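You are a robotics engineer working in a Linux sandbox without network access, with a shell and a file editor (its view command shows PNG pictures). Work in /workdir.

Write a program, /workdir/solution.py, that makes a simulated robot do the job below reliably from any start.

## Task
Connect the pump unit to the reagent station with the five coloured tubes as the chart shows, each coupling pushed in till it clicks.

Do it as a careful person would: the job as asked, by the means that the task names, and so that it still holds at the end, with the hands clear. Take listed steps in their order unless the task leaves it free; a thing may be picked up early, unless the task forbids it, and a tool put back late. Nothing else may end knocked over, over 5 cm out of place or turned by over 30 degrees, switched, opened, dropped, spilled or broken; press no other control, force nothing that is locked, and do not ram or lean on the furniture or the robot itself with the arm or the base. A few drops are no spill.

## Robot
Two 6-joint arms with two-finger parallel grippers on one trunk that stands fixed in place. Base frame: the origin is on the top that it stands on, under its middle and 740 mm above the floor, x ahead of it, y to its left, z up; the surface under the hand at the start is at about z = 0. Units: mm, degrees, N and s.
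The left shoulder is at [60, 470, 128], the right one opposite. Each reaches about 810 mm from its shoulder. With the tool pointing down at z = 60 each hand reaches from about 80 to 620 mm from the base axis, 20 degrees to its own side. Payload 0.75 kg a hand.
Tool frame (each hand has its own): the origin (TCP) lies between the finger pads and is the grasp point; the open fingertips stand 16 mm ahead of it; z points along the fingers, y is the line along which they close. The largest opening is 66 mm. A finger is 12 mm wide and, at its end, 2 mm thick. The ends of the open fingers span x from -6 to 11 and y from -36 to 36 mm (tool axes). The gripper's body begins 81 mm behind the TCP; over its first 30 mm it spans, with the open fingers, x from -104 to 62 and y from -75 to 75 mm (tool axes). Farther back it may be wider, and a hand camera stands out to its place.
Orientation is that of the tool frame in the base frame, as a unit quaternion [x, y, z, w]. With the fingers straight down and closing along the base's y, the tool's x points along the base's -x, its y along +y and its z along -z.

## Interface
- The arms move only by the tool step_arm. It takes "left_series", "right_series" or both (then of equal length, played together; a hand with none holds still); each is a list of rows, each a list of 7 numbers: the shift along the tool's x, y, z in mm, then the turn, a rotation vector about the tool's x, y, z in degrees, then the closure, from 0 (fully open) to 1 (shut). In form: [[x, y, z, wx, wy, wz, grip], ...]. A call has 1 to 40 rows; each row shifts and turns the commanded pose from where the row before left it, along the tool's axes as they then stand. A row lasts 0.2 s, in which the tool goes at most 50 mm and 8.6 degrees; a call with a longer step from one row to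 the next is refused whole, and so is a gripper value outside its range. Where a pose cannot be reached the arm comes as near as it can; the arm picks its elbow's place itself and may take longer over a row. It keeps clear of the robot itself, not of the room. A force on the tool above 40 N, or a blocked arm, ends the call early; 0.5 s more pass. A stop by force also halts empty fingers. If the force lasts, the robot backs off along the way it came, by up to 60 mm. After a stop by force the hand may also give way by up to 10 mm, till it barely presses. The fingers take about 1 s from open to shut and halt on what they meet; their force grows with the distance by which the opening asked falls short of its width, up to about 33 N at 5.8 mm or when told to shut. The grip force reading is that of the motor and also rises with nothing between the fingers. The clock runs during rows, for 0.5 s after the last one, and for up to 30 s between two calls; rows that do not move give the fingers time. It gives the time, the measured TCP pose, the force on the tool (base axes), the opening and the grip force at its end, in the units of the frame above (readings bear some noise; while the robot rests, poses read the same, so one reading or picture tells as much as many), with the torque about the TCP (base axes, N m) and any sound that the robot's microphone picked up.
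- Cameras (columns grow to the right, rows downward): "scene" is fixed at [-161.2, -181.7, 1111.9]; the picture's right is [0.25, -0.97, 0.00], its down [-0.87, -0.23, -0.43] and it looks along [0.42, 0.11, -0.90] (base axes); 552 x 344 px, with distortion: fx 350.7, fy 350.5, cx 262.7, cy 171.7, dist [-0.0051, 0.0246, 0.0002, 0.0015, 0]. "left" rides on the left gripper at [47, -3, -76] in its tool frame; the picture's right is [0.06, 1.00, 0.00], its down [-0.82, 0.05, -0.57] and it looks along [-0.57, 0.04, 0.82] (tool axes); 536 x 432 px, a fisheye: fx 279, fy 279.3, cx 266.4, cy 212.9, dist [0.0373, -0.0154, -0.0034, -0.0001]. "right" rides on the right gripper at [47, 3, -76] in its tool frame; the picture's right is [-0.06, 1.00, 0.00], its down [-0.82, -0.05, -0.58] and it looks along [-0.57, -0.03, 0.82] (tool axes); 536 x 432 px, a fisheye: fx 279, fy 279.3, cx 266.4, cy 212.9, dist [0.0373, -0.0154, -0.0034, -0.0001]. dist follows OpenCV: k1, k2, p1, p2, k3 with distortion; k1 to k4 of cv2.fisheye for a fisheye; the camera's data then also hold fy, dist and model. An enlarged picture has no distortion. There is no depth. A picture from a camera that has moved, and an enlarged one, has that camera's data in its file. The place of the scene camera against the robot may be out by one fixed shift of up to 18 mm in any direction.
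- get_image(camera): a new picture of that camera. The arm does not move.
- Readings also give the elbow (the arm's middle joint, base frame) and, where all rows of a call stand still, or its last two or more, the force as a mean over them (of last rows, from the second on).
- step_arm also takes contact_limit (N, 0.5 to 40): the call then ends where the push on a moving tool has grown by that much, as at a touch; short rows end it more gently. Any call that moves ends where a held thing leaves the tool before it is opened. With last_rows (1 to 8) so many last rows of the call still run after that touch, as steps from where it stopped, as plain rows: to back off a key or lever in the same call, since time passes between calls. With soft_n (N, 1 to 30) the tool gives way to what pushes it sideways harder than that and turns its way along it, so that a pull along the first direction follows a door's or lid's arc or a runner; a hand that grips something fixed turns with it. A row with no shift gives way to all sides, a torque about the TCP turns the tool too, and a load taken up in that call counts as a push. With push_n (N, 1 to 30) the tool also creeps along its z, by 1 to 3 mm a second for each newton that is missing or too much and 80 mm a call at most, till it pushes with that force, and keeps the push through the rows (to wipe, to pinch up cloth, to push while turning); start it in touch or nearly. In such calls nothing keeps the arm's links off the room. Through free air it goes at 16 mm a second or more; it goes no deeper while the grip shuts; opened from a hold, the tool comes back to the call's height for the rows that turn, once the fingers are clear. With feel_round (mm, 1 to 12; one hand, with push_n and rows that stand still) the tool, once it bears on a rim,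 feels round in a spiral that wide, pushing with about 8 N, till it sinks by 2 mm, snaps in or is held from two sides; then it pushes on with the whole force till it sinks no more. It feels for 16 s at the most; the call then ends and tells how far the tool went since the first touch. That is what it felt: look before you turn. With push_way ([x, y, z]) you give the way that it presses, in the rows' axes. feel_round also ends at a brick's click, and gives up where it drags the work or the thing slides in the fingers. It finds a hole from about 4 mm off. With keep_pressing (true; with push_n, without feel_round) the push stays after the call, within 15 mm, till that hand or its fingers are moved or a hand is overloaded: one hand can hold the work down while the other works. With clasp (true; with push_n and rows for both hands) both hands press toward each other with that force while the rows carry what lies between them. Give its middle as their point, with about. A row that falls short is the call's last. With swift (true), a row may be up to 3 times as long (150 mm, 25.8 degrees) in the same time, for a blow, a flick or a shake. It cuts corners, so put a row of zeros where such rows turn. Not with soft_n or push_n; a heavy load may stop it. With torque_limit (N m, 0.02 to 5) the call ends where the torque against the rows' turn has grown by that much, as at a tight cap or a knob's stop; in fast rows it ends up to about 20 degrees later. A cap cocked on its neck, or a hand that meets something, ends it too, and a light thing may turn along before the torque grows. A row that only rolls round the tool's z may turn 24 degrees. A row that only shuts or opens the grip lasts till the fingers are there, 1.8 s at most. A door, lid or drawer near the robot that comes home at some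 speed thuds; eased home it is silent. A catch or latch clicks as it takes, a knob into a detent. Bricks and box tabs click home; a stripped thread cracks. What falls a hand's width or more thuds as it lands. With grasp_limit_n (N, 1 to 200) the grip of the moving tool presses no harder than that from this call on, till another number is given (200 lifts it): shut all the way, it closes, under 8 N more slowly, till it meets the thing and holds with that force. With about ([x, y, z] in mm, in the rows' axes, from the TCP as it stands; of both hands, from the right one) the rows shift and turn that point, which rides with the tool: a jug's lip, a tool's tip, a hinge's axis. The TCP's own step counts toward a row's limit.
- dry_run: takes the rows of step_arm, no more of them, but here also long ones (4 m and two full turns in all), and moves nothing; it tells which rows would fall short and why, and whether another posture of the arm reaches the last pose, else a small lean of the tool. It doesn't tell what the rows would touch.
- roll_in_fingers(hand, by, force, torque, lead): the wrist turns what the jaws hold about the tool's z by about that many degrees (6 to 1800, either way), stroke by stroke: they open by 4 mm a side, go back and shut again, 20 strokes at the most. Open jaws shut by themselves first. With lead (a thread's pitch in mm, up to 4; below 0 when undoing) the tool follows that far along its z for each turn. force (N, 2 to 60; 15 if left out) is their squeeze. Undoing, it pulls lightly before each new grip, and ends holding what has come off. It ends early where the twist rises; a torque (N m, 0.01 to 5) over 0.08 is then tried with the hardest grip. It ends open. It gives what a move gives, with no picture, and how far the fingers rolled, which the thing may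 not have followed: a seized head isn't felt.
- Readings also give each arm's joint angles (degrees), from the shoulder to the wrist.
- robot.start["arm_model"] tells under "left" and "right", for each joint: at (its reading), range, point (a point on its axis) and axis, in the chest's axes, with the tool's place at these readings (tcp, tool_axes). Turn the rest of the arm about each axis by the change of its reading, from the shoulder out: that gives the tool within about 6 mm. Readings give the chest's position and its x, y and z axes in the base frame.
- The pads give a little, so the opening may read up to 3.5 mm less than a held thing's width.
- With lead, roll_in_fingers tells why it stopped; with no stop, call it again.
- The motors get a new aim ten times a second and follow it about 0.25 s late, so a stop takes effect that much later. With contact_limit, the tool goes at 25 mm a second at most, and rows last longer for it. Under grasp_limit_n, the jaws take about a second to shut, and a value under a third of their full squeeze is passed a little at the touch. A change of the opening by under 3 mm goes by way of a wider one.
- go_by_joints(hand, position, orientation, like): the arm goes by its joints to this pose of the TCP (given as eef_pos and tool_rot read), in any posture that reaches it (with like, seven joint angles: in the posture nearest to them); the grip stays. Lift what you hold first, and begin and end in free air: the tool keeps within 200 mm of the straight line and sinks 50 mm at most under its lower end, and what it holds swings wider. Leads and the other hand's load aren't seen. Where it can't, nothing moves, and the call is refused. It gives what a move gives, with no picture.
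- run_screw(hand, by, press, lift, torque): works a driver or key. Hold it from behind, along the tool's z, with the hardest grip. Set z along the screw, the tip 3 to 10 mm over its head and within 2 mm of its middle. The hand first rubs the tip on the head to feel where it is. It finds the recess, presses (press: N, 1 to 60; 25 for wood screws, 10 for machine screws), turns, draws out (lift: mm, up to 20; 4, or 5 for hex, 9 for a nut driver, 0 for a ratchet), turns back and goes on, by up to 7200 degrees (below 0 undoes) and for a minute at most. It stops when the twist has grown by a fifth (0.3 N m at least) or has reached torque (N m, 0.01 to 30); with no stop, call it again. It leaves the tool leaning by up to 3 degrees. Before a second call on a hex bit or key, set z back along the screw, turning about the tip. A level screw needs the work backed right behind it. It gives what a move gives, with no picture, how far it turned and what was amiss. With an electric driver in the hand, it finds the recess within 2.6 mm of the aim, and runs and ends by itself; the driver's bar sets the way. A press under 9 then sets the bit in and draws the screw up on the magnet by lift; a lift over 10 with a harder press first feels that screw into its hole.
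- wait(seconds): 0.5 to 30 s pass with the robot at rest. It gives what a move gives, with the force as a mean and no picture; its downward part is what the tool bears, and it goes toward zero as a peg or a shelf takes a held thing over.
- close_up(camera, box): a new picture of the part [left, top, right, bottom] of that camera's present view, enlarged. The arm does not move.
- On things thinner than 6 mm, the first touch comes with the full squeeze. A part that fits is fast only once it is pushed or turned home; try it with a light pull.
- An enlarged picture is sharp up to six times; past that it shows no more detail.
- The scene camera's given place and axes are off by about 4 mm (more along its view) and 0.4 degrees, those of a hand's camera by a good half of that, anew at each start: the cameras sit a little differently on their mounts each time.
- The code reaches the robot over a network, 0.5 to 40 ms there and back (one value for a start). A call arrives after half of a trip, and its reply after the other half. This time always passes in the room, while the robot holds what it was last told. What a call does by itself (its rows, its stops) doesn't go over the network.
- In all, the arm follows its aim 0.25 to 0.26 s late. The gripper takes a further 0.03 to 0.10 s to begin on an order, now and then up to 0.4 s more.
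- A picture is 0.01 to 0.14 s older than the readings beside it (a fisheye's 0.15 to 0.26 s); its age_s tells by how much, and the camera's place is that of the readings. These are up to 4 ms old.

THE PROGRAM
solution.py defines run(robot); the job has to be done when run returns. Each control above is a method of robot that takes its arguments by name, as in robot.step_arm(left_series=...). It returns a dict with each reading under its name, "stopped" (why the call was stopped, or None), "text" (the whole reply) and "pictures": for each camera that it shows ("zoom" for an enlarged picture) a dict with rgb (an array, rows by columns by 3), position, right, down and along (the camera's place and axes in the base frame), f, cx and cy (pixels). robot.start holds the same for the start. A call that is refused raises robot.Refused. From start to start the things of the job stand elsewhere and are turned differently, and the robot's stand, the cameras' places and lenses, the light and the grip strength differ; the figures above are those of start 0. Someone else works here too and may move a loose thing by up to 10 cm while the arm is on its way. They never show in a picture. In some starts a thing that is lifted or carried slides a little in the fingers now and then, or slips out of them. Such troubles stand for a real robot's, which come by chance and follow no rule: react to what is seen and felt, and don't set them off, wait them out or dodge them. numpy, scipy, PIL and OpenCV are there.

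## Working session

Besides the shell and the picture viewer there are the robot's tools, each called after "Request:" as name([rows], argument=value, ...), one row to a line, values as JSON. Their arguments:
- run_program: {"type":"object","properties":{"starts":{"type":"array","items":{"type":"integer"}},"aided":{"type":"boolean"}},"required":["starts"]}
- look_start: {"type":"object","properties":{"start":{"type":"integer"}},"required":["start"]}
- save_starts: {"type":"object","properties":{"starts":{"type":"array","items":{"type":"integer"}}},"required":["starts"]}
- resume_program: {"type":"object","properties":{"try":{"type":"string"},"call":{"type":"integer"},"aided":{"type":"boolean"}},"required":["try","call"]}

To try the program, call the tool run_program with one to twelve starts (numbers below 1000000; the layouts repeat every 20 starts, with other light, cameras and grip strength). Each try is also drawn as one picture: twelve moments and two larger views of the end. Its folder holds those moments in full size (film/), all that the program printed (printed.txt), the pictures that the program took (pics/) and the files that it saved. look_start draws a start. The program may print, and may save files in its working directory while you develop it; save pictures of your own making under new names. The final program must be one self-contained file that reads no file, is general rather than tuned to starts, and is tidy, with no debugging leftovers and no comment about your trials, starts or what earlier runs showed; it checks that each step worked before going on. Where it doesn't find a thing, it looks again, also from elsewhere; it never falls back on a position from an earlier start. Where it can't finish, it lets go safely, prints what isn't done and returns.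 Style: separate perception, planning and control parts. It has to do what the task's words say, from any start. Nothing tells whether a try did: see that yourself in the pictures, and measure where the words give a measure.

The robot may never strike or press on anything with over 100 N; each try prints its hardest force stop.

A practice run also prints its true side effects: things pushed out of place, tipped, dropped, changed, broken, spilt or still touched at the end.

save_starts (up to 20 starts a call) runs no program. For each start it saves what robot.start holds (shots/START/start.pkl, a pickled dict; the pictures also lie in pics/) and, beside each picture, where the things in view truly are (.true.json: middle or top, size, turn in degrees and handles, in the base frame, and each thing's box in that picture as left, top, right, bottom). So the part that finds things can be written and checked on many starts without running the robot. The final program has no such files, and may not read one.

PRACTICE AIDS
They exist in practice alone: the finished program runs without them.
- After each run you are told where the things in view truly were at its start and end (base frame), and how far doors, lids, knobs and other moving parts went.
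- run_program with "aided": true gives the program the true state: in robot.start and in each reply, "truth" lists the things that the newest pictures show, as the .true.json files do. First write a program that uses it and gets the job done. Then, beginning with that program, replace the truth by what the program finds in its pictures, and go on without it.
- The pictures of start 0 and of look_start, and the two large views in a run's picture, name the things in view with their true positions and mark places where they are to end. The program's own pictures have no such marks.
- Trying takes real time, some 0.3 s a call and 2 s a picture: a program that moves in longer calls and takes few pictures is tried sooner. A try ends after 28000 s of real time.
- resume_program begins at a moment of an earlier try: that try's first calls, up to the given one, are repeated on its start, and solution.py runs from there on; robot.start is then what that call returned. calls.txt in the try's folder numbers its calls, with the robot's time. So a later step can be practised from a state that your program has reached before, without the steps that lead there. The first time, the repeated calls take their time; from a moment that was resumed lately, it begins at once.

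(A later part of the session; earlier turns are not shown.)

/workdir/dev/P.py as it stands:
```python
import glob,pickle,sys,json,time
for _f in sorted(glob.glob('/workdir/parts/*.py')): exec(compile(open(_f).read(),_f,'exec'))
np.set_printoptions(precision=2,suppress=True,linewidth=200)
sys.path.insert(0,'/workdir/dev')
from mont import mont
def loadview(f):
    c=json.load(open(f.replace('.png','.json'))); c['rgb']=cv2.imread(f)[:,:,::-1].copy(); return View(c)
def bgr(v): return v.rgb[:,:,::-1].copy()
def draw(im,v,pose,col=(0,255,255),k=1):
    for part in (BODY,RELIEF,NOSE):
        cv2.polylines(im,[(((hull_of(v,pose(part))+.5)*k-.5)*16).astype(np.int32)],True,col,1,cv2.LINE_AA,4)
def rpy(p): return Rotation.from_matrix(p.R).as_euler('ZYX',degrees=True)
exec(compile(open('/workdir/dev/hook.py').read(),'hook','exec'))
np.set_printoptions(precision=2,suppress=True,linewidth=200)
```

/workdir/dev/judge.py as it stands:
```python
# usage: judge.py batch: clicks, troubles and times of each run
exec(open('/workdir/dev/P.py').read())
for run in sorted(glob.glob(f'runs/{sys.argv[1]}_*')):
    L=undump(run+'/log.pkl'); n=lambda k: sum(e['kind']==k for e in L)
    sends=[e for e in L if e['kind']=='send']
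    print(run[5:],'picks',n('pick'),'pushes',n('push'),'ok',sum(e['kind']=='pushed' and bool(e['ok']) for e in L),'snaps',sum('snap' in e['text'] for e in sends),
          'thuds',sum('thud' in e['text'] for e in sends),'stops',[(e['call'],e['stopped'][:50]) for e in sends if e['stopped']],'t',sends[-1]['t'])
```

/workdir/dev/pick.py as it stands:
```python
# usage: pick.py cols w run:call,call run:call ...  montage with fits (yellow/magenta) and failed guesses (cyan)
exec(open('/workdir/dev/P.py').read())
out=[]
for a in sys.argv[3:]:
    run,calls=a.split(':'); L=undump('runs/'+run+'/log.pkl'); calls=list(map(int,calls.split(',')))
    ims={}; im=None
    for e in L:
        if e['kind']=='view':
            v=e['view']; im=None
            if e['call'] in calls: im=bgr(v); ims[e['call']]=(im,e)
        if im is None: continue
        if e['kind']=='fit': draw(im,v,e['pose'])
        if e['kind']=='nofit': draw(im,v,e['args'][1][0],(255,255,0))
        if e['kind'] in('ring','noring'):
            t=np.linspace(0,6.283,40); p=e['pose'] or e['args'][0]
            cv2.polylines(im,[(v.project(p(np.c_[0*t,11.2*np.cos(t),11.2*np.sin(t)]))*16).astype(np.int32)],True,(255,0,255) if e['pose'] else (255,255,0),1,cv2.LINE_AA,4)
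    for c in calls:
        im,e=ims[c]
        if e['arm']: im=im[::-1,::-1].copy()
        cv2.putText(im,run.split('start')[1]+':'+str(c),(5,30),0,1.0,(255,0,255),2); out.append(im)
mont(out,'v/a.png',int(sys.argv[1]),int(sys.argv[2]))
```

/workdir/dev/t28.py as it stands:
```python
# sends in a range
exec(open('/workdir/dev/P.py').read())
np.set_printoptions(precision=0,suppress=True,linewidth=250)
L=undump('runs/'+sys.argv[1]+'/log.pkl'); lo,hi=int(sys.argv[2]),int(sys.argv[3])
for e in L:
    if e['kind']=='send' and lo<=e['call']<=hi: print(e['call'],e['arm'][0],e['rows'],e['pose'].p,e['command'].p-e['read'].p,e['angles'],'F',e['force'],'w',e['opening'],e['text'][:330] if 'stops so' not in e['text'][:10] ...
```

Request:
run_program(starts=[132,133,137,138,125,127,131,120,122,124,126,128])

```text
start 132: the program ran to its end; ended at 620 s after 437 calls; force stops 0; side effects: none; picture: runs/025_start132/film.png
truly, at the start (base frame, mm): blue tube middle [169.0, 21.0, 4.0]; blue coupling middle [177.0, 307.0, 8.0], turned 173.0 degrees; blue coupling middle [154.0, -266.0, 8.0], turned 152.0 degrees; green tube middle [179.0, -55.0, 4.0]; green coupling middle [227.0, 225.0, 9.0], turned -115.0 degrees; green coupling middle [171.0, -343.0, 8.0], turned 119.0 degrees; red tube middle [302.0, -66.0, 3.0]; red coupling middle [311.0, 221.0, 8.0], turned -37.0 degrees; red coupling middle [305.0, -354.0, 8.0], turned 3.0 degrees; yellow tube middle [68.0, 2.0, 3.0]; yellow coupling middle [91.0, 289.0, 8.0], turned -69.0 degrees; yellow coupling middle [45.0, -285.0, 8.0], turned -112.0 degrees; black tube middle [280.0, -133.0, 4.0]; black coupling middle [336.0, 149.0, 8.0], turned 0.0 degrees; black coupling middle [237.0, -418.0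, 8.0], turned 153.0 degrees
truly, at the end (base frame, mm): blue tube middle [221.0, -27.0, 30.0]; blue coupling middle [348.0, 110.0, 60.0], turned 68.0 degrees; blue coupling middle [348.0, -102.0, 60.0], turned -59.0 degrees; green tube middle [239.0, 14.0, 32.0]; green coupling middle [348.0, 218.0, 60.0], turned -58.0 degrees; green coupling middle [348.0, -156.0, 60.0], turned -129.0 degrees; red tube middle [211.0, -117.0, 23.0]; red coupling middle [348.0, 2.0, 60.0], turned -78.0 degrees; red coupling middle [348.0, -210.0, 60.0], turned -131.0 degrees; yellow tube middle [249.0, -40.0, 41.0]; yellow coupling middle [348.0, 164.0, 60.0], turned 79.0 degrees; yellow coupling middle [348.0, -264.0, 60.0], turned -102.0 degrees; black tube middle [234.0, -133.0, 29.0]; black coupling middle [348.0, 56.0, 60.0], turned -40.0 degrees; black coupling middle [348.0, -318.0, 60.0], turned -87.0 degrees
Trouble with the blue coupling for the station: it is not to be seen where it lay
open: []

start 133: the program ran to its end; ended at 594 s after 396 calls; force stops 0; side effects: none; picture: runs/025_start133/film.png
truly, at the start (base frame, mm): blue tube middle [416.0, -83.0, 3.0]; blue coupling middle [400.0, 204.0, 8.0], turned 95.0 degrees; blue coupling middle [446.0, -370.0, 8.0], turned 105.0 degrees; green tube middle [340.0, -91.0, 3.0]; green coupling middle [328.0, 197.0, 8.0], turned -11.0 degrees; green coupling middle [338.0, -378.0, 8.0], turned -32.0 degrees; red tube middle [374.0, 29.0, 3.0]; red coupling middle [359.0, 317.0, 8.0], turned 27.0 degrees; red coupling middle [386.0, -259.0, 8.0], turned 79.0 degrees; yellow tube middle [206.0, 97.0, 3.0]; yellow coupling middle [218.0, 385.0, 8.0], turned -67.0 degrees; yellow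 coupling middle [194.0, -191.0, 8.0], turned -109.0 degrees; black tube middle [304.0, 39.0, 3.0]; black coupling middle [288.0, 326.0, 8.0], turned -11.0 degrees; black coupling middle [310.0, -249.0, 8.0], turned 47.0 degrees
truly, at the end (base frame, mm): blue tube middle [311.0, 41.0, 25.0]; blue coupling middle [448.0, 160.0, 60.0], turned 68.0 degrees; blue coupling middle [448.0, -52.0, 60.0], turned 166.0 degrees; green tube middle [331.0, 78.0, 35.0]; green coupling middle [448.0, 268.0, 60.0], turned 35.0 degrees; green coupling middle [448.0, -106.0, 60.0], turned 92.0 degrees; red tube middle [307.0, -58.0, 26.0]; red coupling middle [448.0, 52.0, 60.0], turned -46.0 degrees; red coupling middle [448.0, -160.0, 60.0], turned -113.0 degrees; yellow tube middle [347.0, 0.0, 44.0]; yellow coupling middle [448.0, 214.0, 60.0], turned 130.0 degrees; yellow coupling middle [448.0, -214.0, 60.0], turned -21.0 degrees; black tube middle [333.0, -88.0, 37.0]; black coupling middle [448.0, 106.0, 60.0], turned 78.0 degrees; black coupling middle [448.0, -268.0, 60.0], turned -90.0 degrees
open: []

start 137: the program crashed; ended at 594 s after 435 calls; force stops 1, the hardest at 70 N; side effects: none; picture: runs/025_start137/film.png
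truly, at the start (base frame, mm): blue tube middle [204.0, 33.0, 3.0]; blue coupling middle [160.0, 318.0, 8.0], turned -81.0 degrees; blue coupling middle [248.0, -252.0, 8.0], turned -89.0 degrees; green tube middle [171.0, -120.0, 3.0]; green coupling middle [154.0, 167.0, 8.0], turned -58.0 degrees; green coupling middle [189.0, -408.0, 8.0], turned -66.0 degrees; red tube middle [297.0, -99.0, 3.0]; red coupling middle [285.0, 188.0, 8.0], turned 11.0 degrees; red coupling middle [323.0, -384.0, 8.0], turned 151.0 degrees; yellow tube middle [113.0, 3.0, 3.0]; yellow coupling middle [82.0, 290.0, 8.0], turned -58.0 degrees; yellow coupling middle [145.0, -283.0, 8.0], turned -100.0 degrees; black tube middle [331.0, 14.0, 3.0]; black coupling middle [339.0, 302.0, 8.0], turned 42.0 degrees; black coupling middle [337.0, -273.0, 8.0], turned 116.0 degrees
truly, at the end (base frame, mm): blue tube middle [209.0, 14.0, 23.0]; blue coupling middle [348.0, 110.0, 60.0], turned -27.0 degrees; blue coupling middle [348.0, -102.0, 60.0], turned -108.0 degrees; green tube middle [232.0, 24.0, 32.0]; green coupling middle [348.0, 218.0, 60.0], turned -86.0 degrees; green coupling middle [348.0, -156.0, 60.0], turned -90.0 degrees; red tube middle [229.0, -57.0, 28.0]; red coupling middle [348.0, 2.0, 60.0], turned -60.0 degrees; red coupling middle [348.0, -210.0, 60.0], turned 138.0 degrees; yellow tube middle [248.0, -50.0, 44.0]; yellow coupling middle [348.0, 164.0, 60.0], turned -108.0 degrees; yellow coupling middle [348.0, -264.0, 60.0], turned -96.0 degrees; black tube middle [242.0, -104.0, 34.0]; black coupling middle [348.0, 56.0, 60.0], turned -8.0 degrees; black coupling middle [347.0, -318.0, 60.0], turned -96.0 degrees
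Trouble with the blue coupling for the station: stopped in row 1 (right hand): the force on the tool passed its limit at 70 N (the readings are from after the stop); the commanded pose is now the measured one
Traceback (most recent call last):
  File "solution.py", line 1929, in run
    if not job.step(): break
           ~~~~~~~~^^
  File "solution.py", line 1847, in step
    elif self.inspect():
         ~~~~~~~~~~~~^^
  File "solution.py", line 1834, in inspect
    out = [end for end in self.ends if end.plugged and not self.shows_in_port(end, HOME, closely=True)]
                                                           ~~~~~~~~~~~~~~~~~~^^^^^^^^^^^^^^^^^^^^^^^^^
  File "solution.py", line 1829, in shows_in_port
    retire(end.arm)
    ~~~~~~^^^^^^^^^
  File "solution.py", line 1629, in retire
    arm.grip(max(32, arm.opening))
    ~~~~~~~~^^^^^^^^^^^^^^^^^^^^^^
  File "solution.py", line 1263, in grip
    self.send([STILL] * 3)
    ~~~~~~~~~^^^^^^^^^^^^^
  File "solution.py", line 1893, in send
    try: return _send(self, rows, **k)
                ~~~~~^^^^^^^^^^^^^^^^^
  File "solution.py", line 1173, in send
    reply = self.robot.step_arm(**{self.name + "_series": series}, **limits)
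  File "solution.py", line 1862, in call
    self.calls += 1; r = getattr(self.robot, name)(**k); self.last = r; return r
                         ~~~~~~~~~~~~~~~~~~~~~~~~~^^^^^
Refused: -0.0015151515151514694 is not a number from 0 to 1

start 138: the program ran to its end; ended at 613 s after 442 calls; force stops 0; side effects: none; picture: runs/025_start138/film.png
truly, at the start (base frame, mm): blue tube middle [313.0, 26.0, 3.0]; blue coupling middle [328.0, 313.0, 8.0], turned -93.0 degrees; blue coupling middle [299.0, -262.0, 8.0], turned -101.0 degrees; green tube middle [195.0, 60.0, 4.0]; green coupling middle [256.0, 340.0, 8.0], turned -1.0 degrees; green coupling middle [149.0, -222.0, 8.0], turned 144.0 degrees; red tube middle [365.0, 16.0, 4.0]; red coupling middle [363.0, 303.0, 8.0], turned -178.0 degrees; red coupling middle [371.0, -271.0, 8.0], turned -179.0 degrees; yellow tube middle [180.0, 51.0, 4.0]; yellow coupling middle [185.0, 337.0, 8.0], turned -14.0 degrees; yellow coupling middle [195.0, -236.0, 8.0], turned -176.0 degrees; black tube middle [342.0, -133.0, 5.0]; black coupling middle [388.0, 150.0, 9.0], turned -104.0 degrees; black coupling middle [317.0, -420.0, 8.0], turned 24.0 degrees
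truly, at the end (base frame, mm): blue tube middle [270.0, -15.0, 28.0]; blue coupling middle [398.0, 110.0, 60.0], turned 90.0 degrees; blue coupling middle [398.0, -102.0, 60.0], turned 90.0 degrees; green tube middle [282.0, 26.0, 30.0]; green coupling middle [398.0, 218.0, 60.0], turned 56.0 degrees; green coupling middle [398.0, -156.0, 60.0], turned 13.0 degrees; red tube middle [282.0, -126.0, 27.0]; red coupling middle [398.0, 2.0, 60.0], turned 90.0 degrees; red coupling middle [397.0, -210.0, 60.0], turned -147.0 degrees; yellow tube middle [299.0, -50.0, 43.0]; yellow coupling middle [398.0, 164.0, 60.0], turned 71.0 degrees; yellow coupling middle [398.0, -264.0, 60.0], turned -110.0 degrees; black tube middle [309.0, -146.0, 37.0]; black coupling middle [398.0, 56.0, 60.0], turned 68.0 degrees; black coupling middle [398.0, -318.0, 60.0], turned 178.0 degrees
open: []

start 125: the program ran to its end; ended at 641 s after 422 calls; force stops 0; side effects: none; picture: runs/025_start125/film.png
truly, at the start (base frame, mm): blue tube middle [318.0, 64.0, 3.0]; blue coupling middle [325.0, 352.0, 8.0], turned -91.0 degrees; blue coupling middle [311.0, -224.0, 8.0], turned -99.0 degrees; green tube middle [156.0, 71.0, 3.0]; green coupling middle [99.0, 352.0, 8.0], turned -83.0 degrees; green coupling middle [232.0, -205.0, 8.0], turned 4.0 degrees; red tube middle [360.0, -36.0, 4.0]; red coupling middle [337.0, 251.0, 8.0], turned 77.0 degrees; red coupling middle [400.0, -321.0, 9.0], turned -79.0 degrees; yellow tube middle [195.0, -50.0, 4.0]; yellow coupling middle [180.0, 235.0, 8.0], turned -178.0 degrees; yellow coupling middle [176.0, -336.0, 8.0], turned 119.0 degrees; black tube middle [383.0, -144.0, 3.0]; black coupling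 middle [388.0, 143.0, 8.0], turned -76.0 degrees; black coupling middle [353.0, -430.0, 8.0], turned -40.0 degrees
truly, at the end (base frame, mm): blue tube middle [260.0, 16.0, 24.0]; blue coupling middle [398.0, 110.0, 60.0], turned -87.0 degrees; blue coupling middle [398.0, -102.0, 60.0], turned 107.0 degrees; green tube middle [282.0, 26.0, 35.0]; green coupling middle [398.0, 218.0, 60.0], turned -178.0 degrees; green coupling middle [398.0, -156.0, 60.0], turned -108.0 degrees; red tube middle [282.0, -48.0, 28.0]; red coupling middle [398.0, 2.0, 60.0], turned -83.0 degrees; red coupling middle [397.0, -210.0, 60.0], turned -104.0 degrees; yellow tube middle [298.0, -50.0, 43.0]; yellow coupling middle [398.0, 164.0, 60.0], turned -73.0 degrees; yellow coupling middle [398.0, -264.0, 60.0], turned -111.0 degrees; black tube middle [282.0, -133.0, 28.0]; black coupling middle [398.0, 56.0, 60.0], turned -71.0 degrees; black coupling middle [398.0, -318.0, 60.0], turned 159.0 degrees
Trouble with the black coupling for the pump: the fingers missed it
open: []

start 127: the program ran to its end; ended at 808 s after 493 calls; force stops 0; side effects: none; picture: runs/025_start127/film.png
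truly, at the start (base frame, mm): blue tube middle [241.0, 41.0, 3.0]; blue coupling middle [212.0, 327.0, 8.0], turned -84.0 degrees; blue coupling middle [270.0, -246.0, 8.0], turned -92.0 degrees; green tube middle [162.0, 22.0, 3.0]; green coupling middle [161.0, 310.0, 8.0], turned -62.0 degrees; green coupling middle [162.0, -266.0, 8.0], turned -69.0 degrees; red tube middle [307.0, 17.0, 7.0]; red coupling middle [323.0, 303.0, 8.0], turned 172.0 degrees; red coupling middle [346.0, -267.0, 8.0], turned 10.0 degrees; yellow tube middle [77.0, 24.0, 3.0]; yellow coupling middle [101.0, 311.0, 8.0], turned -69.0 degrees; yellow coupling middle [53.0, -263.0, 8.0], turned -112.0 degrees; black tube middle [323.0, -59.0, 3.0]; black coupling middle [342.0, 227.0, 8.0], turned 33.0 degrees; black coupling middle [317.0, -345.0, 8.0], turned -121.0 degrees
truly, at the end (base frame, mm): blue tube middle [207.0, -3.0, 27.0]; blue coupling middle [348.0, 110.0, 60.0], turned -77.0 degrees; blue coupling middle [348.0, -102.0, 60.0], turned -106.0 degrees; green tube middle [230.0, 28.0, 36.0]; green coupling middle [347.0, 218.0, 60.0], turned -102.0 degrees; green coupling middle [348.0, -156.0, 60.0], turned -160.0 degrees; red tube middle [209.0, -95.0, 26.0]; red coupling middle [348.0, 2.0, 60.0], turned 90.0 degrees; red coupling middle [347.0, -210.0, 60.0], turned 89.0 degrees; yellow tube middle [247.0, -50.0, 45.0]; yellow coupling middle [348.0, 164.0, 60.0], turned -95.0 degrees; yellow coupling middle [348.0, -264.0, 60.0], turned 93.0 degrees; black tube middle [234.0, -132.0, 26.0]; black coupling middle [348.0, 56.0, 60.0], turned -72.0 degrees; black coupling middle [348.0, -318.0, 59.0], turned 167.0 degrees
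Trouble with the red coupling for the station: the fingers missed it
Trouble with the black coupling for the station: stopped in row 5 (right hand): the force on the tool changed by as much as was asked; the commanded pose now lies on the row's line, as far along as the tool got
Trouble with the black coupling for the station: stopped in row 3 (right hand): the held thing left the tool; the commanded pose is now the measured one
open: []

start 131: the program ran to its end; ended at 749 s after 576 calls; force stops 0; side effects: none; picture: runs/025_start131/film.png
truly, at the start (base frame, mm): blue tube middle [290.0, -81.0, 3.0]; blue coupling middle [251.0, 204.0, 8.0], turned -84.0 degrees; blue coupling middle [330.0, -366.0, 8.0], turned -94.0 degrees; green tube middle [197.0, -102.0, 3.0]; green coupling middle [158.0, 183.0, 8.0], turned -30.0 degrees; green coupling middle [239.0, -386.0, 8.0], turned -90.0 degrees; red tube middle [315.0, 2.0, 3.0]; red coupling middle [298.0, 289.0, 8.0], turned -42.0 degrees; red coupling middle [332.0, -286.0, 8.0], turned -43.0 degrees; yellow tube middle [107.0, 51.0, 3.0]; yellow coupling middle [140.0, 337.0, 8.0], turned -71.0 degrees; yellow coupling middle [74.0, -235.0, 8.0], turned -114.0 degrees; black tube middle [222.0, 47.0, 3.0]; black coupling middle [223.0, 335.0, 8.0], turned 30.0 degrees; black coupling middle [226.0, -241.0, 8.0], turned 101.0 degrees
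truly, at the end (base frame, mm): blue tube middle [231.0, 4.0, 30.0]; blue coupling middle [348.0, 160.0, 60.0], turned -38.0 degrees; blue coupling middle [348.0, -52.0, 60.0], turned 75.0 degrees; green tube middle [256.0, 78.0, 37.0]; green coupling middle [348.0, 268.0, 60.0], turned -79.0 degrees; green coupling middle [348.0, -106.0, 60.0], turned 102.0 degrees; red tube middle [208.0, -60.0, 25.0]; red coupling middle [348.0, 52.0, 60.0], turned 0.0 degrees; red coupling middle [348.0, -160.0, 60.0], turned 176.0 degrees; yellow tube middle [248.0, 0.0, 42.0]; yellow coupling middle [348.0, 214.0, 60.0], turned -65.0 degrees; yellow coupling middle [347.0, -214.0, 60.0], turned -45.0 degrees; black tube middle [237.0, -71.0, 26.0]; black coupling middle [348.0, 106.0, 60.0], turned 100.0 degrees; black coupling middle [348.0, -268.0, 60.0], turned -117.0 degrees
Trouble with the blue coupling for the station: three grasps have not got it into its port
open: []

start 120: the program crashed; ended at 997 s after 536 calls; force stops 0; side effects: none; picture: runs/025_start120/film.png
truly, at the start (base frame, mm): blue tube middle [233.0, -37.0, 4.0]; blue coupling middle [172.0, 240.0, 8.0], turned -78.0 degrees; blue coupling middle [272.0, -320.0, 8.0], turned -178.0 degrees; green tube middle [236.0, 158.0, 5.0]; green coupling middle [173.0, 439.0, 8.0], turned -76.0 degrees; green coupling middle [298.0, -123.0, 8.0], turned -77.0 degrees; red tube middle [280.0, 75.0, 3.0]; red coupling middle [295.0, 363.0, 8.0], turned 17.0 degrees; red coupling middle [270.0, -212.0, 8.0], turned 11.0 degrees; yellow tube middle [95.0, 64.0, 3.0]; yellow coupling middle [89.0, 352.0, 8.0], turned -63.0 degrees; yellow coupling middle [102.0, -224.0, 8.0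], turned -106.0 degrees; black tube middle [208.0, 77.0, 3.0]; black coupling middle [269.0, 358.0, 8.0], turned 51.0 degrees; black coupling middle [154.0, -205.0, 8.0], turned -77.0 degrees
truly, at the end (base frame, mm): blue tube middle [175.0, 59.0, 26.0]; blue coupling middle [296.0, 210.0, 60.0], turned -89.0 degrees; blue coupling middle [298.0, -2.0, 60.0], turned -93.0 degrees; green tube middle [190.0, 117.0, 35.0]; green coupling middle [298.0, 318.0, 60.0], turned -67.0 degrees; green coupling middle [298.0, -56.0, 60.0], turned -133.0 degrees; red tube middle [161.0, 4.0, 23.0]; red coupling middle [298.0, 102.0, 60.0], turned 32.0 degrees; red coupling middle [298.0, -110.0, 60.0], turned -178.0 degrees; yellow tube middle [85.0, 63.0, 3.0]; yellow coupling middle [89.0, 351.0, 8.0], turned 90.0 degrees; yellow coupling middle [102.0, -223.0, 8.0], turned 83.0 degrees; black tube middle [145.0, -47.0, 16.0]; black coupling middle [205.0, 163.0, 27.0], turned 61.0 degrees; black coupling middle [298.0, -218.0, 60.0], turned -101.0 degrees
as asked; the commanded pose now lies on the row's line, as far along as the tool got
Trouble with the red coupling for the pump: stopped in row 5 (left hand): the force on the tool changed by as much as was asked; the commanded pose now lies on the row's line, as far along as the tool got
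Trouble with the black coupling for the pump: stopped in row 5 (left hand): the force on the tool changed by as much as was asked; the commanded pose now lies on the row's line, as far along as the tool got
Trouble with the black coupling for the pump: stopped in row 5 (left hand): the force on the tool changed by as much as was asked; the commanded pose now lies on the row's line, as far along as the tool got
Trouble with the blue coupling for the pump: three grasps have not got it into its port
Trouble with the black coupling for the pump: it is not to be seen where it lay
Traceback (most recent call last):
  File "solution.py", line 1929, in run
    if not job.step(): break
           ~~~~~~~~^^
  File "solution.py", line 1846, in step
    self.work_on(end)
    ~~~~~~~~~~~~^^^^^
  File "solution.py", line 1809, in work_on
    hanging = end.failures > 0 and self.shows_in_port(end, PART_WAY, closely=end.pose is None)
                                   ~~~~~~~~~~~~~~~~~~^^^^^^^^^^^^^^^^^^^^^^^^^^^^^^^^^^^^^^^^^
  File "solution.py", line 1829, in shows_in_port
    retire(end.arm)
    ~~~~~~^^^^^^^^^
  File "solution.py", line 1629, in retire
    arm.grip(max(32, arm.opening))
    ~~~~~~~~^^^^^^^^^^^^^^^^^^^^^^
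  File "solution.py", line 1263, in grip
    self.send([STILL] * 3)
    ~~~~~~~~~^^^^^^^^^^^^^
  File "solution.py", line 1893, in send
    try: return _send(self, rows, **k)
                ~~~~~^^^^^^^^^^^^^^^^^
  File "solution.py", line 1173, in send
    reply = self.robot.step_arm(**{self.name + "_series": series}, **limits)
  File "solution.py", line 1862, in call
    self.calls += 1; r = getattr(self.robot, name)(**k); self.last = r; return r
                         ~~~~~~~~~~~~~~~~~~~~~~~~~^^^^^
Refused: -0.003030303030303161 is not a number from 0 to 1

start 122: the program ran to its end; ended at 578 s after 387 calls; force stops 0; side effects: none; picture: runs/025_start122/film.png
truly, at the start (base frame, mm): blue tube middle [200.0, 39.0, 3.0]; blue coupling middle [193.0, 327.0, 8.0], turned -89.0 degrees; blue coupling middle [206.0, -249.0, 8.0], turned -97.0 degrees; green tube middle [105.0, 35.0, 3.0]; green coupling middle [83.0, 323.0, 8.0], turned -57.0 degrees; green coupling middle [128.0, -252.0, 8.0], turned -65.0 degrees; red tube middle [254.0, -102.0, 3.0]; red coupling middle [266.0, 185.0, 8.0], turned -48.0 degrees; red coupling middle [242.0, -390.0, 8.0], turned -49.0 degrees; yellow tube middle [63.0, 51.0, 3.0]; yellow coupling middle [42.0, 338.0, 8.0], turned -60.0 degrees; yellow coupling middle [84.0, -236.0, 8.0], turned -103.0 degrees; black tube middle [168.0, -48.0, 3.0]; black coupling middle [161.0, 240.0, 8.0], turned -60.0 degrees; black coupling middle [175.0, -336.0, 8.0], turned -68.0 degrees
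truly, at the end (base frame, mm): blue tube middle [171.0, -39.0, 28.0]; blue coupling middle [298.0, 110.0, 60.0], turned -63.0 degrees; blue coupling middle [298.0, -102.0, 60.0], turned 132.0 degrees; green tube middle [189.0, 21.0, 38.0]; green coupling middle [298.0, 218.0, 60.0], turned 43.0 degrees; green coupling middle [298.0, -156.0, 60.0], turned -95.0 degrees; red tube middle [157.0, -100.0, 24.0]; red coupling middle [298.0, 2.0, 60.0], turned -36.0 degrees; red coupling middle [298.0, -210.0, 60.0], turned 117.0 degrees; yellow tube middle [195.0, -49.0, 42.0]; yellow coupling middle [298.0, 164.0, 60.0], turned -82.0 degrees; yellow coupling middle [298.0, -264.0, 60.0], turned -56.0 degrees; black tube middle [186.0, -122.0, 25.0]; black coupling middle [298.0, 56.0, 60.0], turned -65.0 degrees; black coupling middle [298.0, -318.0, 60.0], turned -116.0 degrees
open: []

start 124: the program ran to its end; ended at 685 s after 531 calls; force stops 0; side effects: none; picture: runs/025_start124/film.png
truly, at the start (base frame, mm): blue tube middle [195.0, 63.0, 3.0]; blue coupling middle [201.0, 351.0, 8.0], turned -91.0 degrees; blue coupling middle [189.0, -225.0, 8.0], turned -99.0 degrees; green tube middle [108.0, 39.0, 4.0]; green coupling middle [126.0, 325.0, 8.0], turned -58.0 degrees; green coupling middle [81.0, -247.0, 8.0], turned 104.0 degrees; red tube middle [317.0, -79.0, 3.0]; red coupling middle [308.0, 209.0, 8.0], turned -44.0 degrees; red coupling middle [325.0, -367.0, 8.0], turned -45.0 degrees; yellow tube middle [86.0, 22.0, 3.0]; yellow coupling middle [34.0, 305.0, 8.0], turned -79.0 degrees; yellow coupling middle [147.0, -257.0, 8.0], turned -59.0 degrees; black tube middle [238.0, -69.0, 3.0]; black coupling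 middle [230.0, 218.0, 8.0], turned -60.0 degrees; black coupling middle [246.0, -357.0, 8.0], turned -68.0 degrees
truly, at the end (base frame, mm): blue tube middle [208.0, -5.0, 25.0]; blue coupling middle [348.0, 110.0, 60.0], turned 21.0 degrees; blue coupling middle [348.0, -102.0, 60.0], turned 115.0 degrees; green tube middle [231.0, 30.0, 35.0]; green coupling middle [348.0, 218.0, 60.0], turned 73.0 degrees; green coupling middle [348.0, -156.0, 60.0], turned 80.0 degrees; red tube middle [206.0, -105.0, 26.0]; red coupling middle [348.0, 2.0, 60.0], turned 31.0 degrees; red coupling middle [347.0, -210.0, 60.0], turned 156.0 degrees; yellow tube middle [248.0, -53.0, 43.0]; yellow coupling middle [348.0, 164.0, 60.0], turned 109.0 degrees; yellow coupling middle [348.0, -264.0, 60.0], turned 153.0 degrees; black tube middle [234.0, -133.0, 27.0]; black coupling middle [348.0, 56.0, 60.0], turned -39.0 degrees; black coupling middle [348.0, -318.0, 60.0], turned -2.0 degrees
Trouble with the black coupling for the station: it is no longer in its port
Trouble with the black coupling for the station: it does not show in its port from close by
Trouble with the black coupling for the station: it does not show in its port from close by
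Trouble with the black coupling for the station: it does not show in its port from close by
open: []

start 126: the program ran to its end; ended at 621 s after 460 calls; force stops 0; side effects: none; picture: runs/025_start126/film.png
truly, at the start (base frame, mm): blue tube middle [319.0, 97.0, 3.0]; blue coupling middle [303.0, 385.0, 8.0], turned 101.0 degrees; blue coupling middle [331.0, -190.0, 8.0], turned 106.0 degrees; green tube middle [225.0, 94.0, 4.0]; green coupling middle [230.0, 373.0, 8.0], turned -93.0 degrees; green coupling middle [148.0, -180.0, 8.0], turned -57.0 degrees; red tube middle [296.0, 26.0, 4.0]; red coupling middle [333.0, 312.0, 8.0], turned -97.0 degrees; red coupling middle [272.0, -260.0, 8.0], turned 40.0 degrees; yellow tube middle [107.0, -17.0, 3.0]; yellow coupling middle [93.0, 271.0, 8.0], turned -61.0 degrees; yellow coupling middle [121.0, -304.0, 8.0], turned -104.0 degrees; black tube middle [190.0, 28.0, 3.0]; black coupling middle [164.0, 315.0, 8.0], turned -63.0 degrees; black coupling middle [200.0, -258.0, 8.0], turned -69.0 degrees
truly, at the end (base frame, mm): blue tube middle [218.0, 14.0, 27.0]; blue coupling middle [348.0, 160.0, 60.0], turned -1.0 degrees; blue coupling middle [348.0, -52.0, 60.0], turned -109.0 degrees; green tube middle [242.0, 63.0, 27.0]; green coupling middle [348.0, 268.0, 60.0], turned -58.0 degrees; green coupling middle [348.0, -106.0, 60.0], turned -15.0 degrees; red tube middle [217.0, -17.0, 30.0]; red coupling middle [348.0, 52.0, 60.0], turned -91.0 degrees; red coupling middle [348.0, -160.0, 60.0], turned -101.0 degrees; yellow tube middle [248.0, 0.0, 42.0]; yellow coupling middle [348.0, 214.0, 60.0], turned 74.0 degrees; yellow coupling middle [348.0, -214.0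, 60.0], turned -103.0 degrees; black tube middle [237.0, -67.0, 26.0]; black coupling middle [348.0, 106.0, 60.0], turned -40.0 degrees; black coupling middle [348.0, -268.0, 60.0], turned -91.0 degrees
Trouble with the red coupling for the pump: it slipped out
Trouble with the black coupling for the station: it slipped out
open: []

start 128: the program ran to its end; ended at 706 s after 474 calls; force stops 0; side effects: none; picture: runs/025_start128/film.png
truly, at the start (base frame, mm): blue tube middle [254.0, -49.0, 3.0]; blue coupling middle [249.0, 239.0, 8.0], turned -89.0 degrees; blue coupling middle [259.0, -337.0, 8.0], turned -97.0 degrees; green tube middle [179.0, -62.0, 3.0]; green coupling middle [182.0, 226.0, 8.0], turned -62.0 degrees; green coupling middle [175.0, -350.0, 8.0], turned -70.0 degrees; red tube middle [325.0, -97.0, 3.0]; red coupling middle [337.0, 190.0, 8.0], turned -48.0 degrees; red coupling middle [313.0, -385.0, 8.0], turned -49.0 degrees; yellow tube middle [106.0, 78.0, 3.0]; yellow coupling middle [158.0, 362.0, 8.0], turned -74.0 degrees; yellow coupling middle [55.0, -205.0, 8.0], turned -117.0 degrees; black tube middle [215.0, -50.0, 3.0]; black coupling middle [215.0, 238.0, 8.0], turned -66.0 degrees; black coupling middle [215.0, -338.0, 8.0], turned -72.0 degrees
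truly, at the end (base frame, mm): blue tube middle [208.0, -7.0, 25.0]; blue coupling middle [348.0, 110.0, 60.0], turned -51.0 degrees; blue coupling middle [348.0, -102.0, 60.0], turned -111.0 degrees; green tube middle [230.0, 30.0, 35.0]; green coupling middle [348.0, 218.0, 60.0], turned -64.0 degrees; green coupling middle [348.0, -156.0, 60.0], turned -114.0 degrees; red tube middle [208.0, -109.0, 25.0]; red coupling middle [348.0, 2.0, 60.0], turned -70.0 degrees; red coupling middle [348.0, -210.0, 60.0], turned -25.0 degrees; yellow tube middle [248.0, -50.0, 43.0]; yellow coupling middle [348.0, 164.0, 60.0], turned -33.0 degrees; yellow coupling middle [348.0, -264.0, 60.0], turned -81.0 degrees; black tube middle [231.0, -133.0, 36.0]; black coupling middle [348.0, 56.0, 60.0], turned -85.0 degrees; black coupling middle [348.0, -318.0, 60.0], turned -70.0 degrees
Trouble with the red coupling for the pump: the fingers missed it
Trouble with the black coupling for the station: it is no longer in its port
Trouble with the black coupling for the station: it does not show in its port from close by
open: []
```

```bash
cd /workdir; python3 dev/judge.py 025 | cut -c1-330; python3 dev/story.py runs/025_start137 | cut -c1-260
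```

```text
025_start120 picks 21 pushes 10 ok 7 snaps 7 thuds 0 stops [(132, 'stopped in row 5 (left hand): the force on the too'), (148, 'stopped in row 5 (left hand): the force on the too'), (165, 'stopped in row 5 (left hand): the force on the too'), (226, 'stopped in row 5 (left hand): the force on the too'), (290, 'stopped in row 5 (l
025_start122 picks 12 pushes 10 ok 10 snaps 10 thuds 0 stops [] t 577.8
025_start124 picks 13 pushes 11 ok 11 snaps 11 thuds 0 stops [] t 685.0
025_start125 picks 14 pushes 10 ok 10 snaps 10 thuds 0 stops [] t 640.0
025_start126 picks 15 pushes 11 ok 10 snaps 10 thuds 0 stops [(61, 'stopped in row 10 (left hand): the held thing left')] t 621.0
025_start127 picks 17 pushes 11 ok 10 snaps 10 thuds 0 stops [(110, 'stopped in row 5 (right hand): the force on the to'), (256, 'stopped in row 3 (right hand): the held thing left')] t 807.0
025_start128 picks 12 pushes 12 ok 11 snaps 11 thuds 0 stops [] t 706.0
025_start131 picks 17 pushes 16 ok 10 snaps 10 thuds 0 stops [(382, 'stopped in row 2 (right hand): the arm was blocked'), (395, 'stopped in row 2 (right hand): the arm was blocked'), (409, 'stopped in row 2 (right hand): the arm was blocked')] t 749.4
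025_start132 picks 15 pushes 10 ok 10 snaps 10 thuds 0 stops [] t 619.6
025_start133 picks 12 pushes 10 ok 10 snaps 10 thuds 0 stops [] t 592.8
025_start137 picks 14 pushes 10 ok 10 snaps 10 thuds 0 stops [(202, 'stopped in row 1 (right hand): the force on the to')] t 593.4
025_start138 picks 14 pushes 11 ok 10 snaps 10 thuds 0 stops [] t 613.4

#39 r black [334 -272 -84] -> [333 -271 5 / -84 -4 -1] (0, 20, 0, 24, -1) shift w14.9
#53 r black [274 -210 -64] -> [271 -224 7 / -70 -2 0] (38, 0, 0, 24, -1) D w15.0 | *14.5 ok
#85 r red [320 -384 -76] -> [319 -380 8 / -75 -1 -0] (30, 20, 0, 24, -1) D w15.1 | *13.5 ok
#118 l red [280 187 94] -> [277 186 6 / 94 -1 -2] (0, -10, 0, 34, -1) shift w14.9
#130 l red [231 185 49] -> [229 192 10 / 53 2 -4] (38, 0, 0, 34, -1) D w14.9 | *14.1 ok
#161 l black [309 154 67] -> [308 154 6 / 67 -2 -0] (38, -20, 0, 24, -1) D w15.0 | *14.4 ok
#195 r blue [234 -247 -67] -> [234 -245 9 / -66 -0 0] (38, 0, 0, 34, -1) D !202 stopped in row 1 (right hand): the force on the tool passed its limit at 70 N (t
#213 r blue [227 -255 -71] -> [227 -253 9 / -71 -0 0] (38, 0, 0, 34, -1) D w14.9 | *13.5 ok
#248 r green [185 -408 -85] -> [186 -405 8 / -85 -0 0] (38, 0, 0, 34, -1) D !256 right hand out of reach, approached as far as the arm can: row 3 (row 3: the arm !258 right hand out of reach, approached as far as the arm can: row 1 (row 1: the arm !260 right h
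#272 r green [248 -155 -0] -> [252 -153 11 / 12 7 0] (38, 0, 0, 34, -1) D w15.1 | *13.2 ok
#304 l blue [158 329 91] -> [158 327 8 / 91 -0 -1] (38, 0, 0, 34, -1) D w15.1 | *14.1 ok
#335 l green [143 239 68] -> [143 237 8 / 68 -0 -0] (38, 0, 0, 34, -1) D w14.7 | *13.7 ok
#373 r yellow [132 -268 -65] -> [133 -265 10 / -64 1 -0] (38, 0, 0, 34, -1) D w14.7 | *12.7 ok
#405 l yellow [74 187 99] -> [75 186 9 / 99 0 -0] (38, 20, 0, 24, -1) D w14.9 | *13.4 ok
```

```bash
cd /workdir && python3 dev/t28.py 025_start137 195 207 | cut -c1-420; python3 dev/pick.py 3 500 025_start137:197,199,215 2>&1 | tail -1; grep -E "^(19[5-9]|20[0-5]) " runs/025_start137/calls.txt; python3 dev/t28.py 025_start137 255 262 | cut -c1-420
```

```text
196 r 13 [ 231. -238.   78.] [2. 2. 3.] [ 71.  12. 113. -26.  83. 147.] F [ 0. -2.  1.] w 33.8 
198 r 4 [ 232. -238.   41.] [ 0. -1.  1.] [ 71.  17. 115. -26.  78. 149.] F [0. 2. 3.] w 33.8 
200 r 5 [ 232. -238.   24.] [-1. -1. -0.] [ 71.  19. 116. -27.  75. 150.] F [2. 1. 4.] w 34.0 
201 r 2 [ 231. -239.   22.] [-1.  0.  2.] [ 71.  19. 116. -27.  75. 150.] F [2. 1. 2.] w 34.0 
202 r 3 [ 233. -236.   36.] [0. 0. 0.] [ 71.  18. 116. -28.  76. 150.] F [-2. -0. 21.] w 16.8 
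203 r 3 [ 235. -235.   37.] [-2. -0. -2.] [ 71.  17. 116. -29.  76. 150.] F [1. 1. 3.] w 31.5 
205 r 4 [ 226. -220.   84.] [ 0.  5. 11.] [ 73.  14. 110. -27.  86. 148.] F [ 1. -1. -3.] w 32.0 
206 r 13 [ 297. -471.  321.] [ 3. -0.  5.] [ -0. -20.  92.  -1. 107.   0.] F [-3.  1. -4.] w 32.0 
195 331.9 s close_up
196 338.6 s step_arm
197 338.6 s close_up
198 340.0 s step_arm
199 340.0 s close_up
200 341.6 s step_arm
201 342.5 s step_arm
202 344.1 s step_arm
203 346.2 s step_arm
204 347.0 s go_by_joints
205 348.3 s step_arm
255 r 2 [ 185. -396.   39.] [ 1. -2.  3.] [ 60.  -4. 145. -22.  71. 158.] F [-0. -0.  1.] w 34.0 
256 r 5 [ 185. -396.   31.] [0. 0. 0.] [ 60.  -2. 145. -23.  69. 159.] F [0. 1. 3.] w 34.0 right hand out of reach, approached as far as the arm can: row 3 (row 3: the arm would meet the robot's body; short by 4.0 mm and 0.0 degrees) | stops so far: 1, the hardest at 70 N
258 r 2 [ 185. -396.   30.] [0. 0. 0.] [ 60.  -2. 145. -23.  69. 160.] F [0. 1. 2.] w 34.0 right hand out of reach, approached as far as the arm can: row 1 (row 1: the arm would meet the robot's body; short by 9.0 mm and 1.0 degrees) | stops so far: 1, the hardest at 70 N
260 r 2 [ 185. -396.   30.] [0. 0. 0.] [ 60.  -2. 145. -23.  69. 160.] F [0. 0. 2.] w 34.0 right hand out of reach, approached as far as the arm can: row 1 (row 1: the arm would meet the robot's body; short by 9.0 mm and 0.0 degrees) | stops so far: 1, the hardest at 70 N
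261 r 3 [ 185. -396.   30.] [0. 0. 0.] [ 60.  -2. 145. -23.  69. 160.] F [0. 0. 2.] w 14.7 
```

View /workdir/v/a.png

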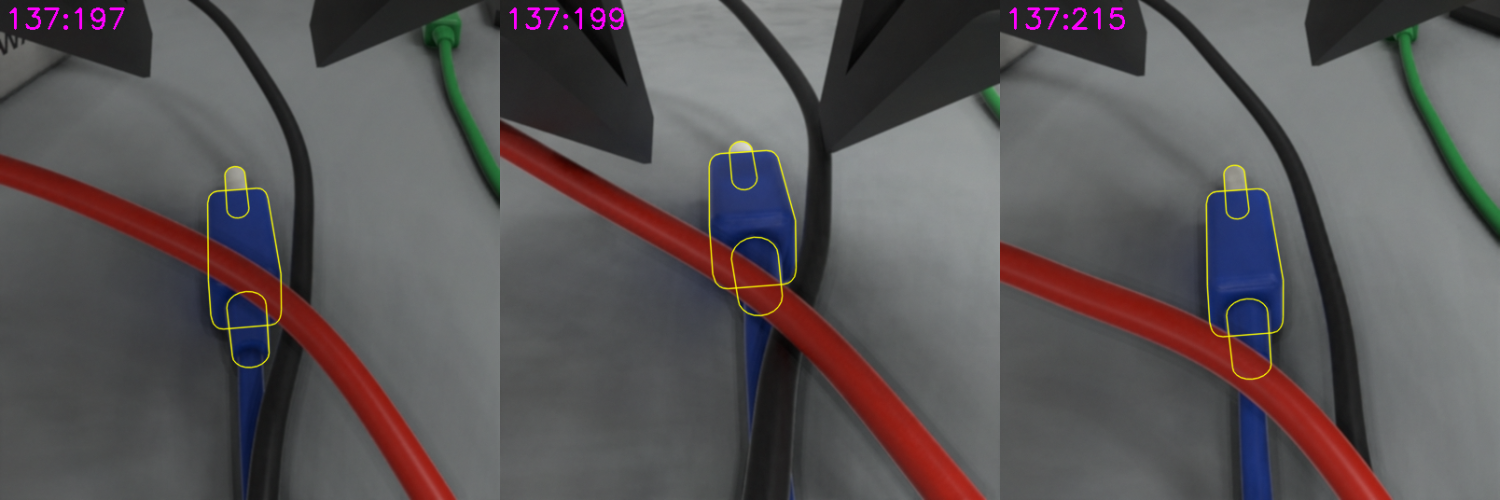

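```bash
cd /workdir && python3 dev/story.py runs/025_start120 | cut -c1-250; python3 dev/t28.py 025_start120 128 133 | cut -c1-200
```

```text
#39 r green [300 -125 -78] -> [299 -123 12 / -77 0 5] (30, 30, 1, 15, -21) shift w7.3
#53 r green [211 -168 -57] -> [211 -173 10 / -57 2 0] (38, 0, 0, 34, -1) D w15.1 | *13.1 ok
#84 r red [271 -215 -90] -> [268 -213 8 / -90 -2 3] (0, 10, 0, 34, -1) shift w15.2
#96 r red [218 -213 -45] -> [219 -222 9 / -59 -1 0] (38, 0, 0, 34, -1) D w14.9 | *13.9 ok
#127 l red [296 318 81] -> [297 314 8 / 81 -1 -7] (15, -38, 1, 15, -21) shift !132 stopped in row 5 (left hand): the force on the tool changed by as much as was as
#142 l black [273 357 80] -> [271 352 5 / 80 -1 -1] (-15, -20, 0, 24, -1) shift !148 stopped in row 5 (left hand): the force on the tool changed by as much as was as
#159 l red [296 318 80] -> [297 313 8 / 81 -1 -7] (15, -38, 1, 15, -21) shift !165 stopped in row 5 (left hand): the force on the tool changed by as much as was as
#175 r blue [272 -324 -76] -> [269 -322 8 / -77 -1 -0] (0, 0, 0, 34, -1) shift w15.1
#188 r blue [228 -320 -76] -> [229 -322 10 / -78 -0 1] (38, 0, 0, 34, -1) D w15.0 | *12.6 ok
#220 l black [273 358 80] -> [274 353 6 / 83 -6 -5] (15, -30, 1, 24, -1) shift !226 stopped in row 5 (left hand): the force on the tool changed by as much as was as
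#237 l red [301 323 72] -> [302 319 7 / 73 -1 -6] (30, -38, 1, 15, -21) shift w7.2
#251 l red [228 288 53] -> [227 292 9 / 48 5 0] (38, 0, 0, 34, -1) D w15.0 | *15.0 ok
#285 l black [273 358 80] -> [271 352 6 / 80 -1 -1] (-15, -20, 0, 24, -1) shift !290 stopped in row 5 (left hand): the force on the tool changed by as much as was as
#300 l green [192 376 71] -> [192 373 7 / 71 -0 -0] (38, 0, 0, 34, -1) D w14.7 | *12.7 ok
#330 r black [153 -206 -98] -> [152 -206 6 / -97 -1 -0] (38, -10, 0, 34, -1) D w14.9 | *13.2 ok
#361 l blue [131 231 132] -> [131 226 8 / 132 -0 -0] (38, 0, 1, 34, -1) shift w15.2
#373 l blue [191 207 1] -> [184 252 11 / 53 0 11] (38, 0, 0, 34, -1) D w15.0 nofit@385 nofit@387
#393 l blue [193 209 -0] -> [194 239 12 / 54 10 0] (38, 0, 0, 34, -1) D w15.2 nofit@407 nofit@409
#425 l blue [216 215 3] -> [216 210 15 / 6 11 0] (38, 0, 0, 34, -1) D w15.0 | *13.7 ok
#457 l black [246 245 70] -> [246 245 8 / 69 -1 -1] (46, 0, 0, 24, -1) D w14.8 |  miss-0.6 nofit@480 |  miss1.4 |  miss28.4 nofit@506 nofit@508
#514 l black [204 153 -4] nofit@516
128 l 22 [250. 297.  61.] [-0. -1.  1.] [ 73.  -9. 146. -56.  55.  15.] F [ 1. -2.  2.] w 14.7 
130 l 4 [273. 289.  31.] [ 3. -4.  4.] [ 69.   1. 144. -63.  50.  20.] F [-2.  3.  2.] w 14.7 
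132 l 5 [281. 287.  21.] [0. 0. 0.] [ 67.   4. 143. -65.  49.  23.] F [1. 1. 2.] w 14.4 stopped in row 5 (left hand): the force on the tool changed by as much as was asked; the commanded pose now lies
133 l 3 [286. 286.  26.] [-6.  1. -5.] [ 67.   4. 143. -67.  49.  23.] F [6. 1. 6.] w 30.4 
```

```bash
cd /workdir && python3 dev/pick.py 5 330 025_start120:129,131,144,146,385,387,407,409,459,461,470,480,482,506,508 2>&1 | tail -1; grep -E "close_up|get_image" runs/025_start120/calls.txt | awk '$1>456 && $1<520{printf $1" "}'; python3 dev/t28.py 025_start120 143 149 | cut -c1-150
```

```text
KeyError: 470
457 459 461 472 480 482 493 506 508 516 517 143 l 13 [251. 368.  72.] [ 0. -1.  0.] [ 17. -33. 155.  18.  39.  79.] F [0. 2. 2.] w 24.4 
145 l 4 [261. 361.  34.] [ 1. -1.  0.] [ 19. -22. 157.  23.  27.  74.] F [1. 0. 2.] w 24.4 
147 l 2 [262. 360.  36.] [ 6. -3.  6.] [ 20. -22. 157.  20.  27.  78.] F [-1.  1. -4.] w 24.4 
148 l 5 [267. 359.  21.] [0. 0. 0.] [ 20. -17. 157.  26.  22.  71.] F [-3.  1.  4.] w 24.6 stopped in row 5 (left hand): the force on the tool changed
149 l 3 [269. 359.  23.] [-2.  0. -2.] [ 20. -17. 157.  26.  22.  71.] F [1. 0. 1.] w 31.0 
```

```bash
cd /workdir && python3 dev/pick.py 5 330 025_start120:129,131,144,146,385,387,407,409,459,461,472,480,482,493,506 2>&1 | tail -1
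```

```text
(no output)
```

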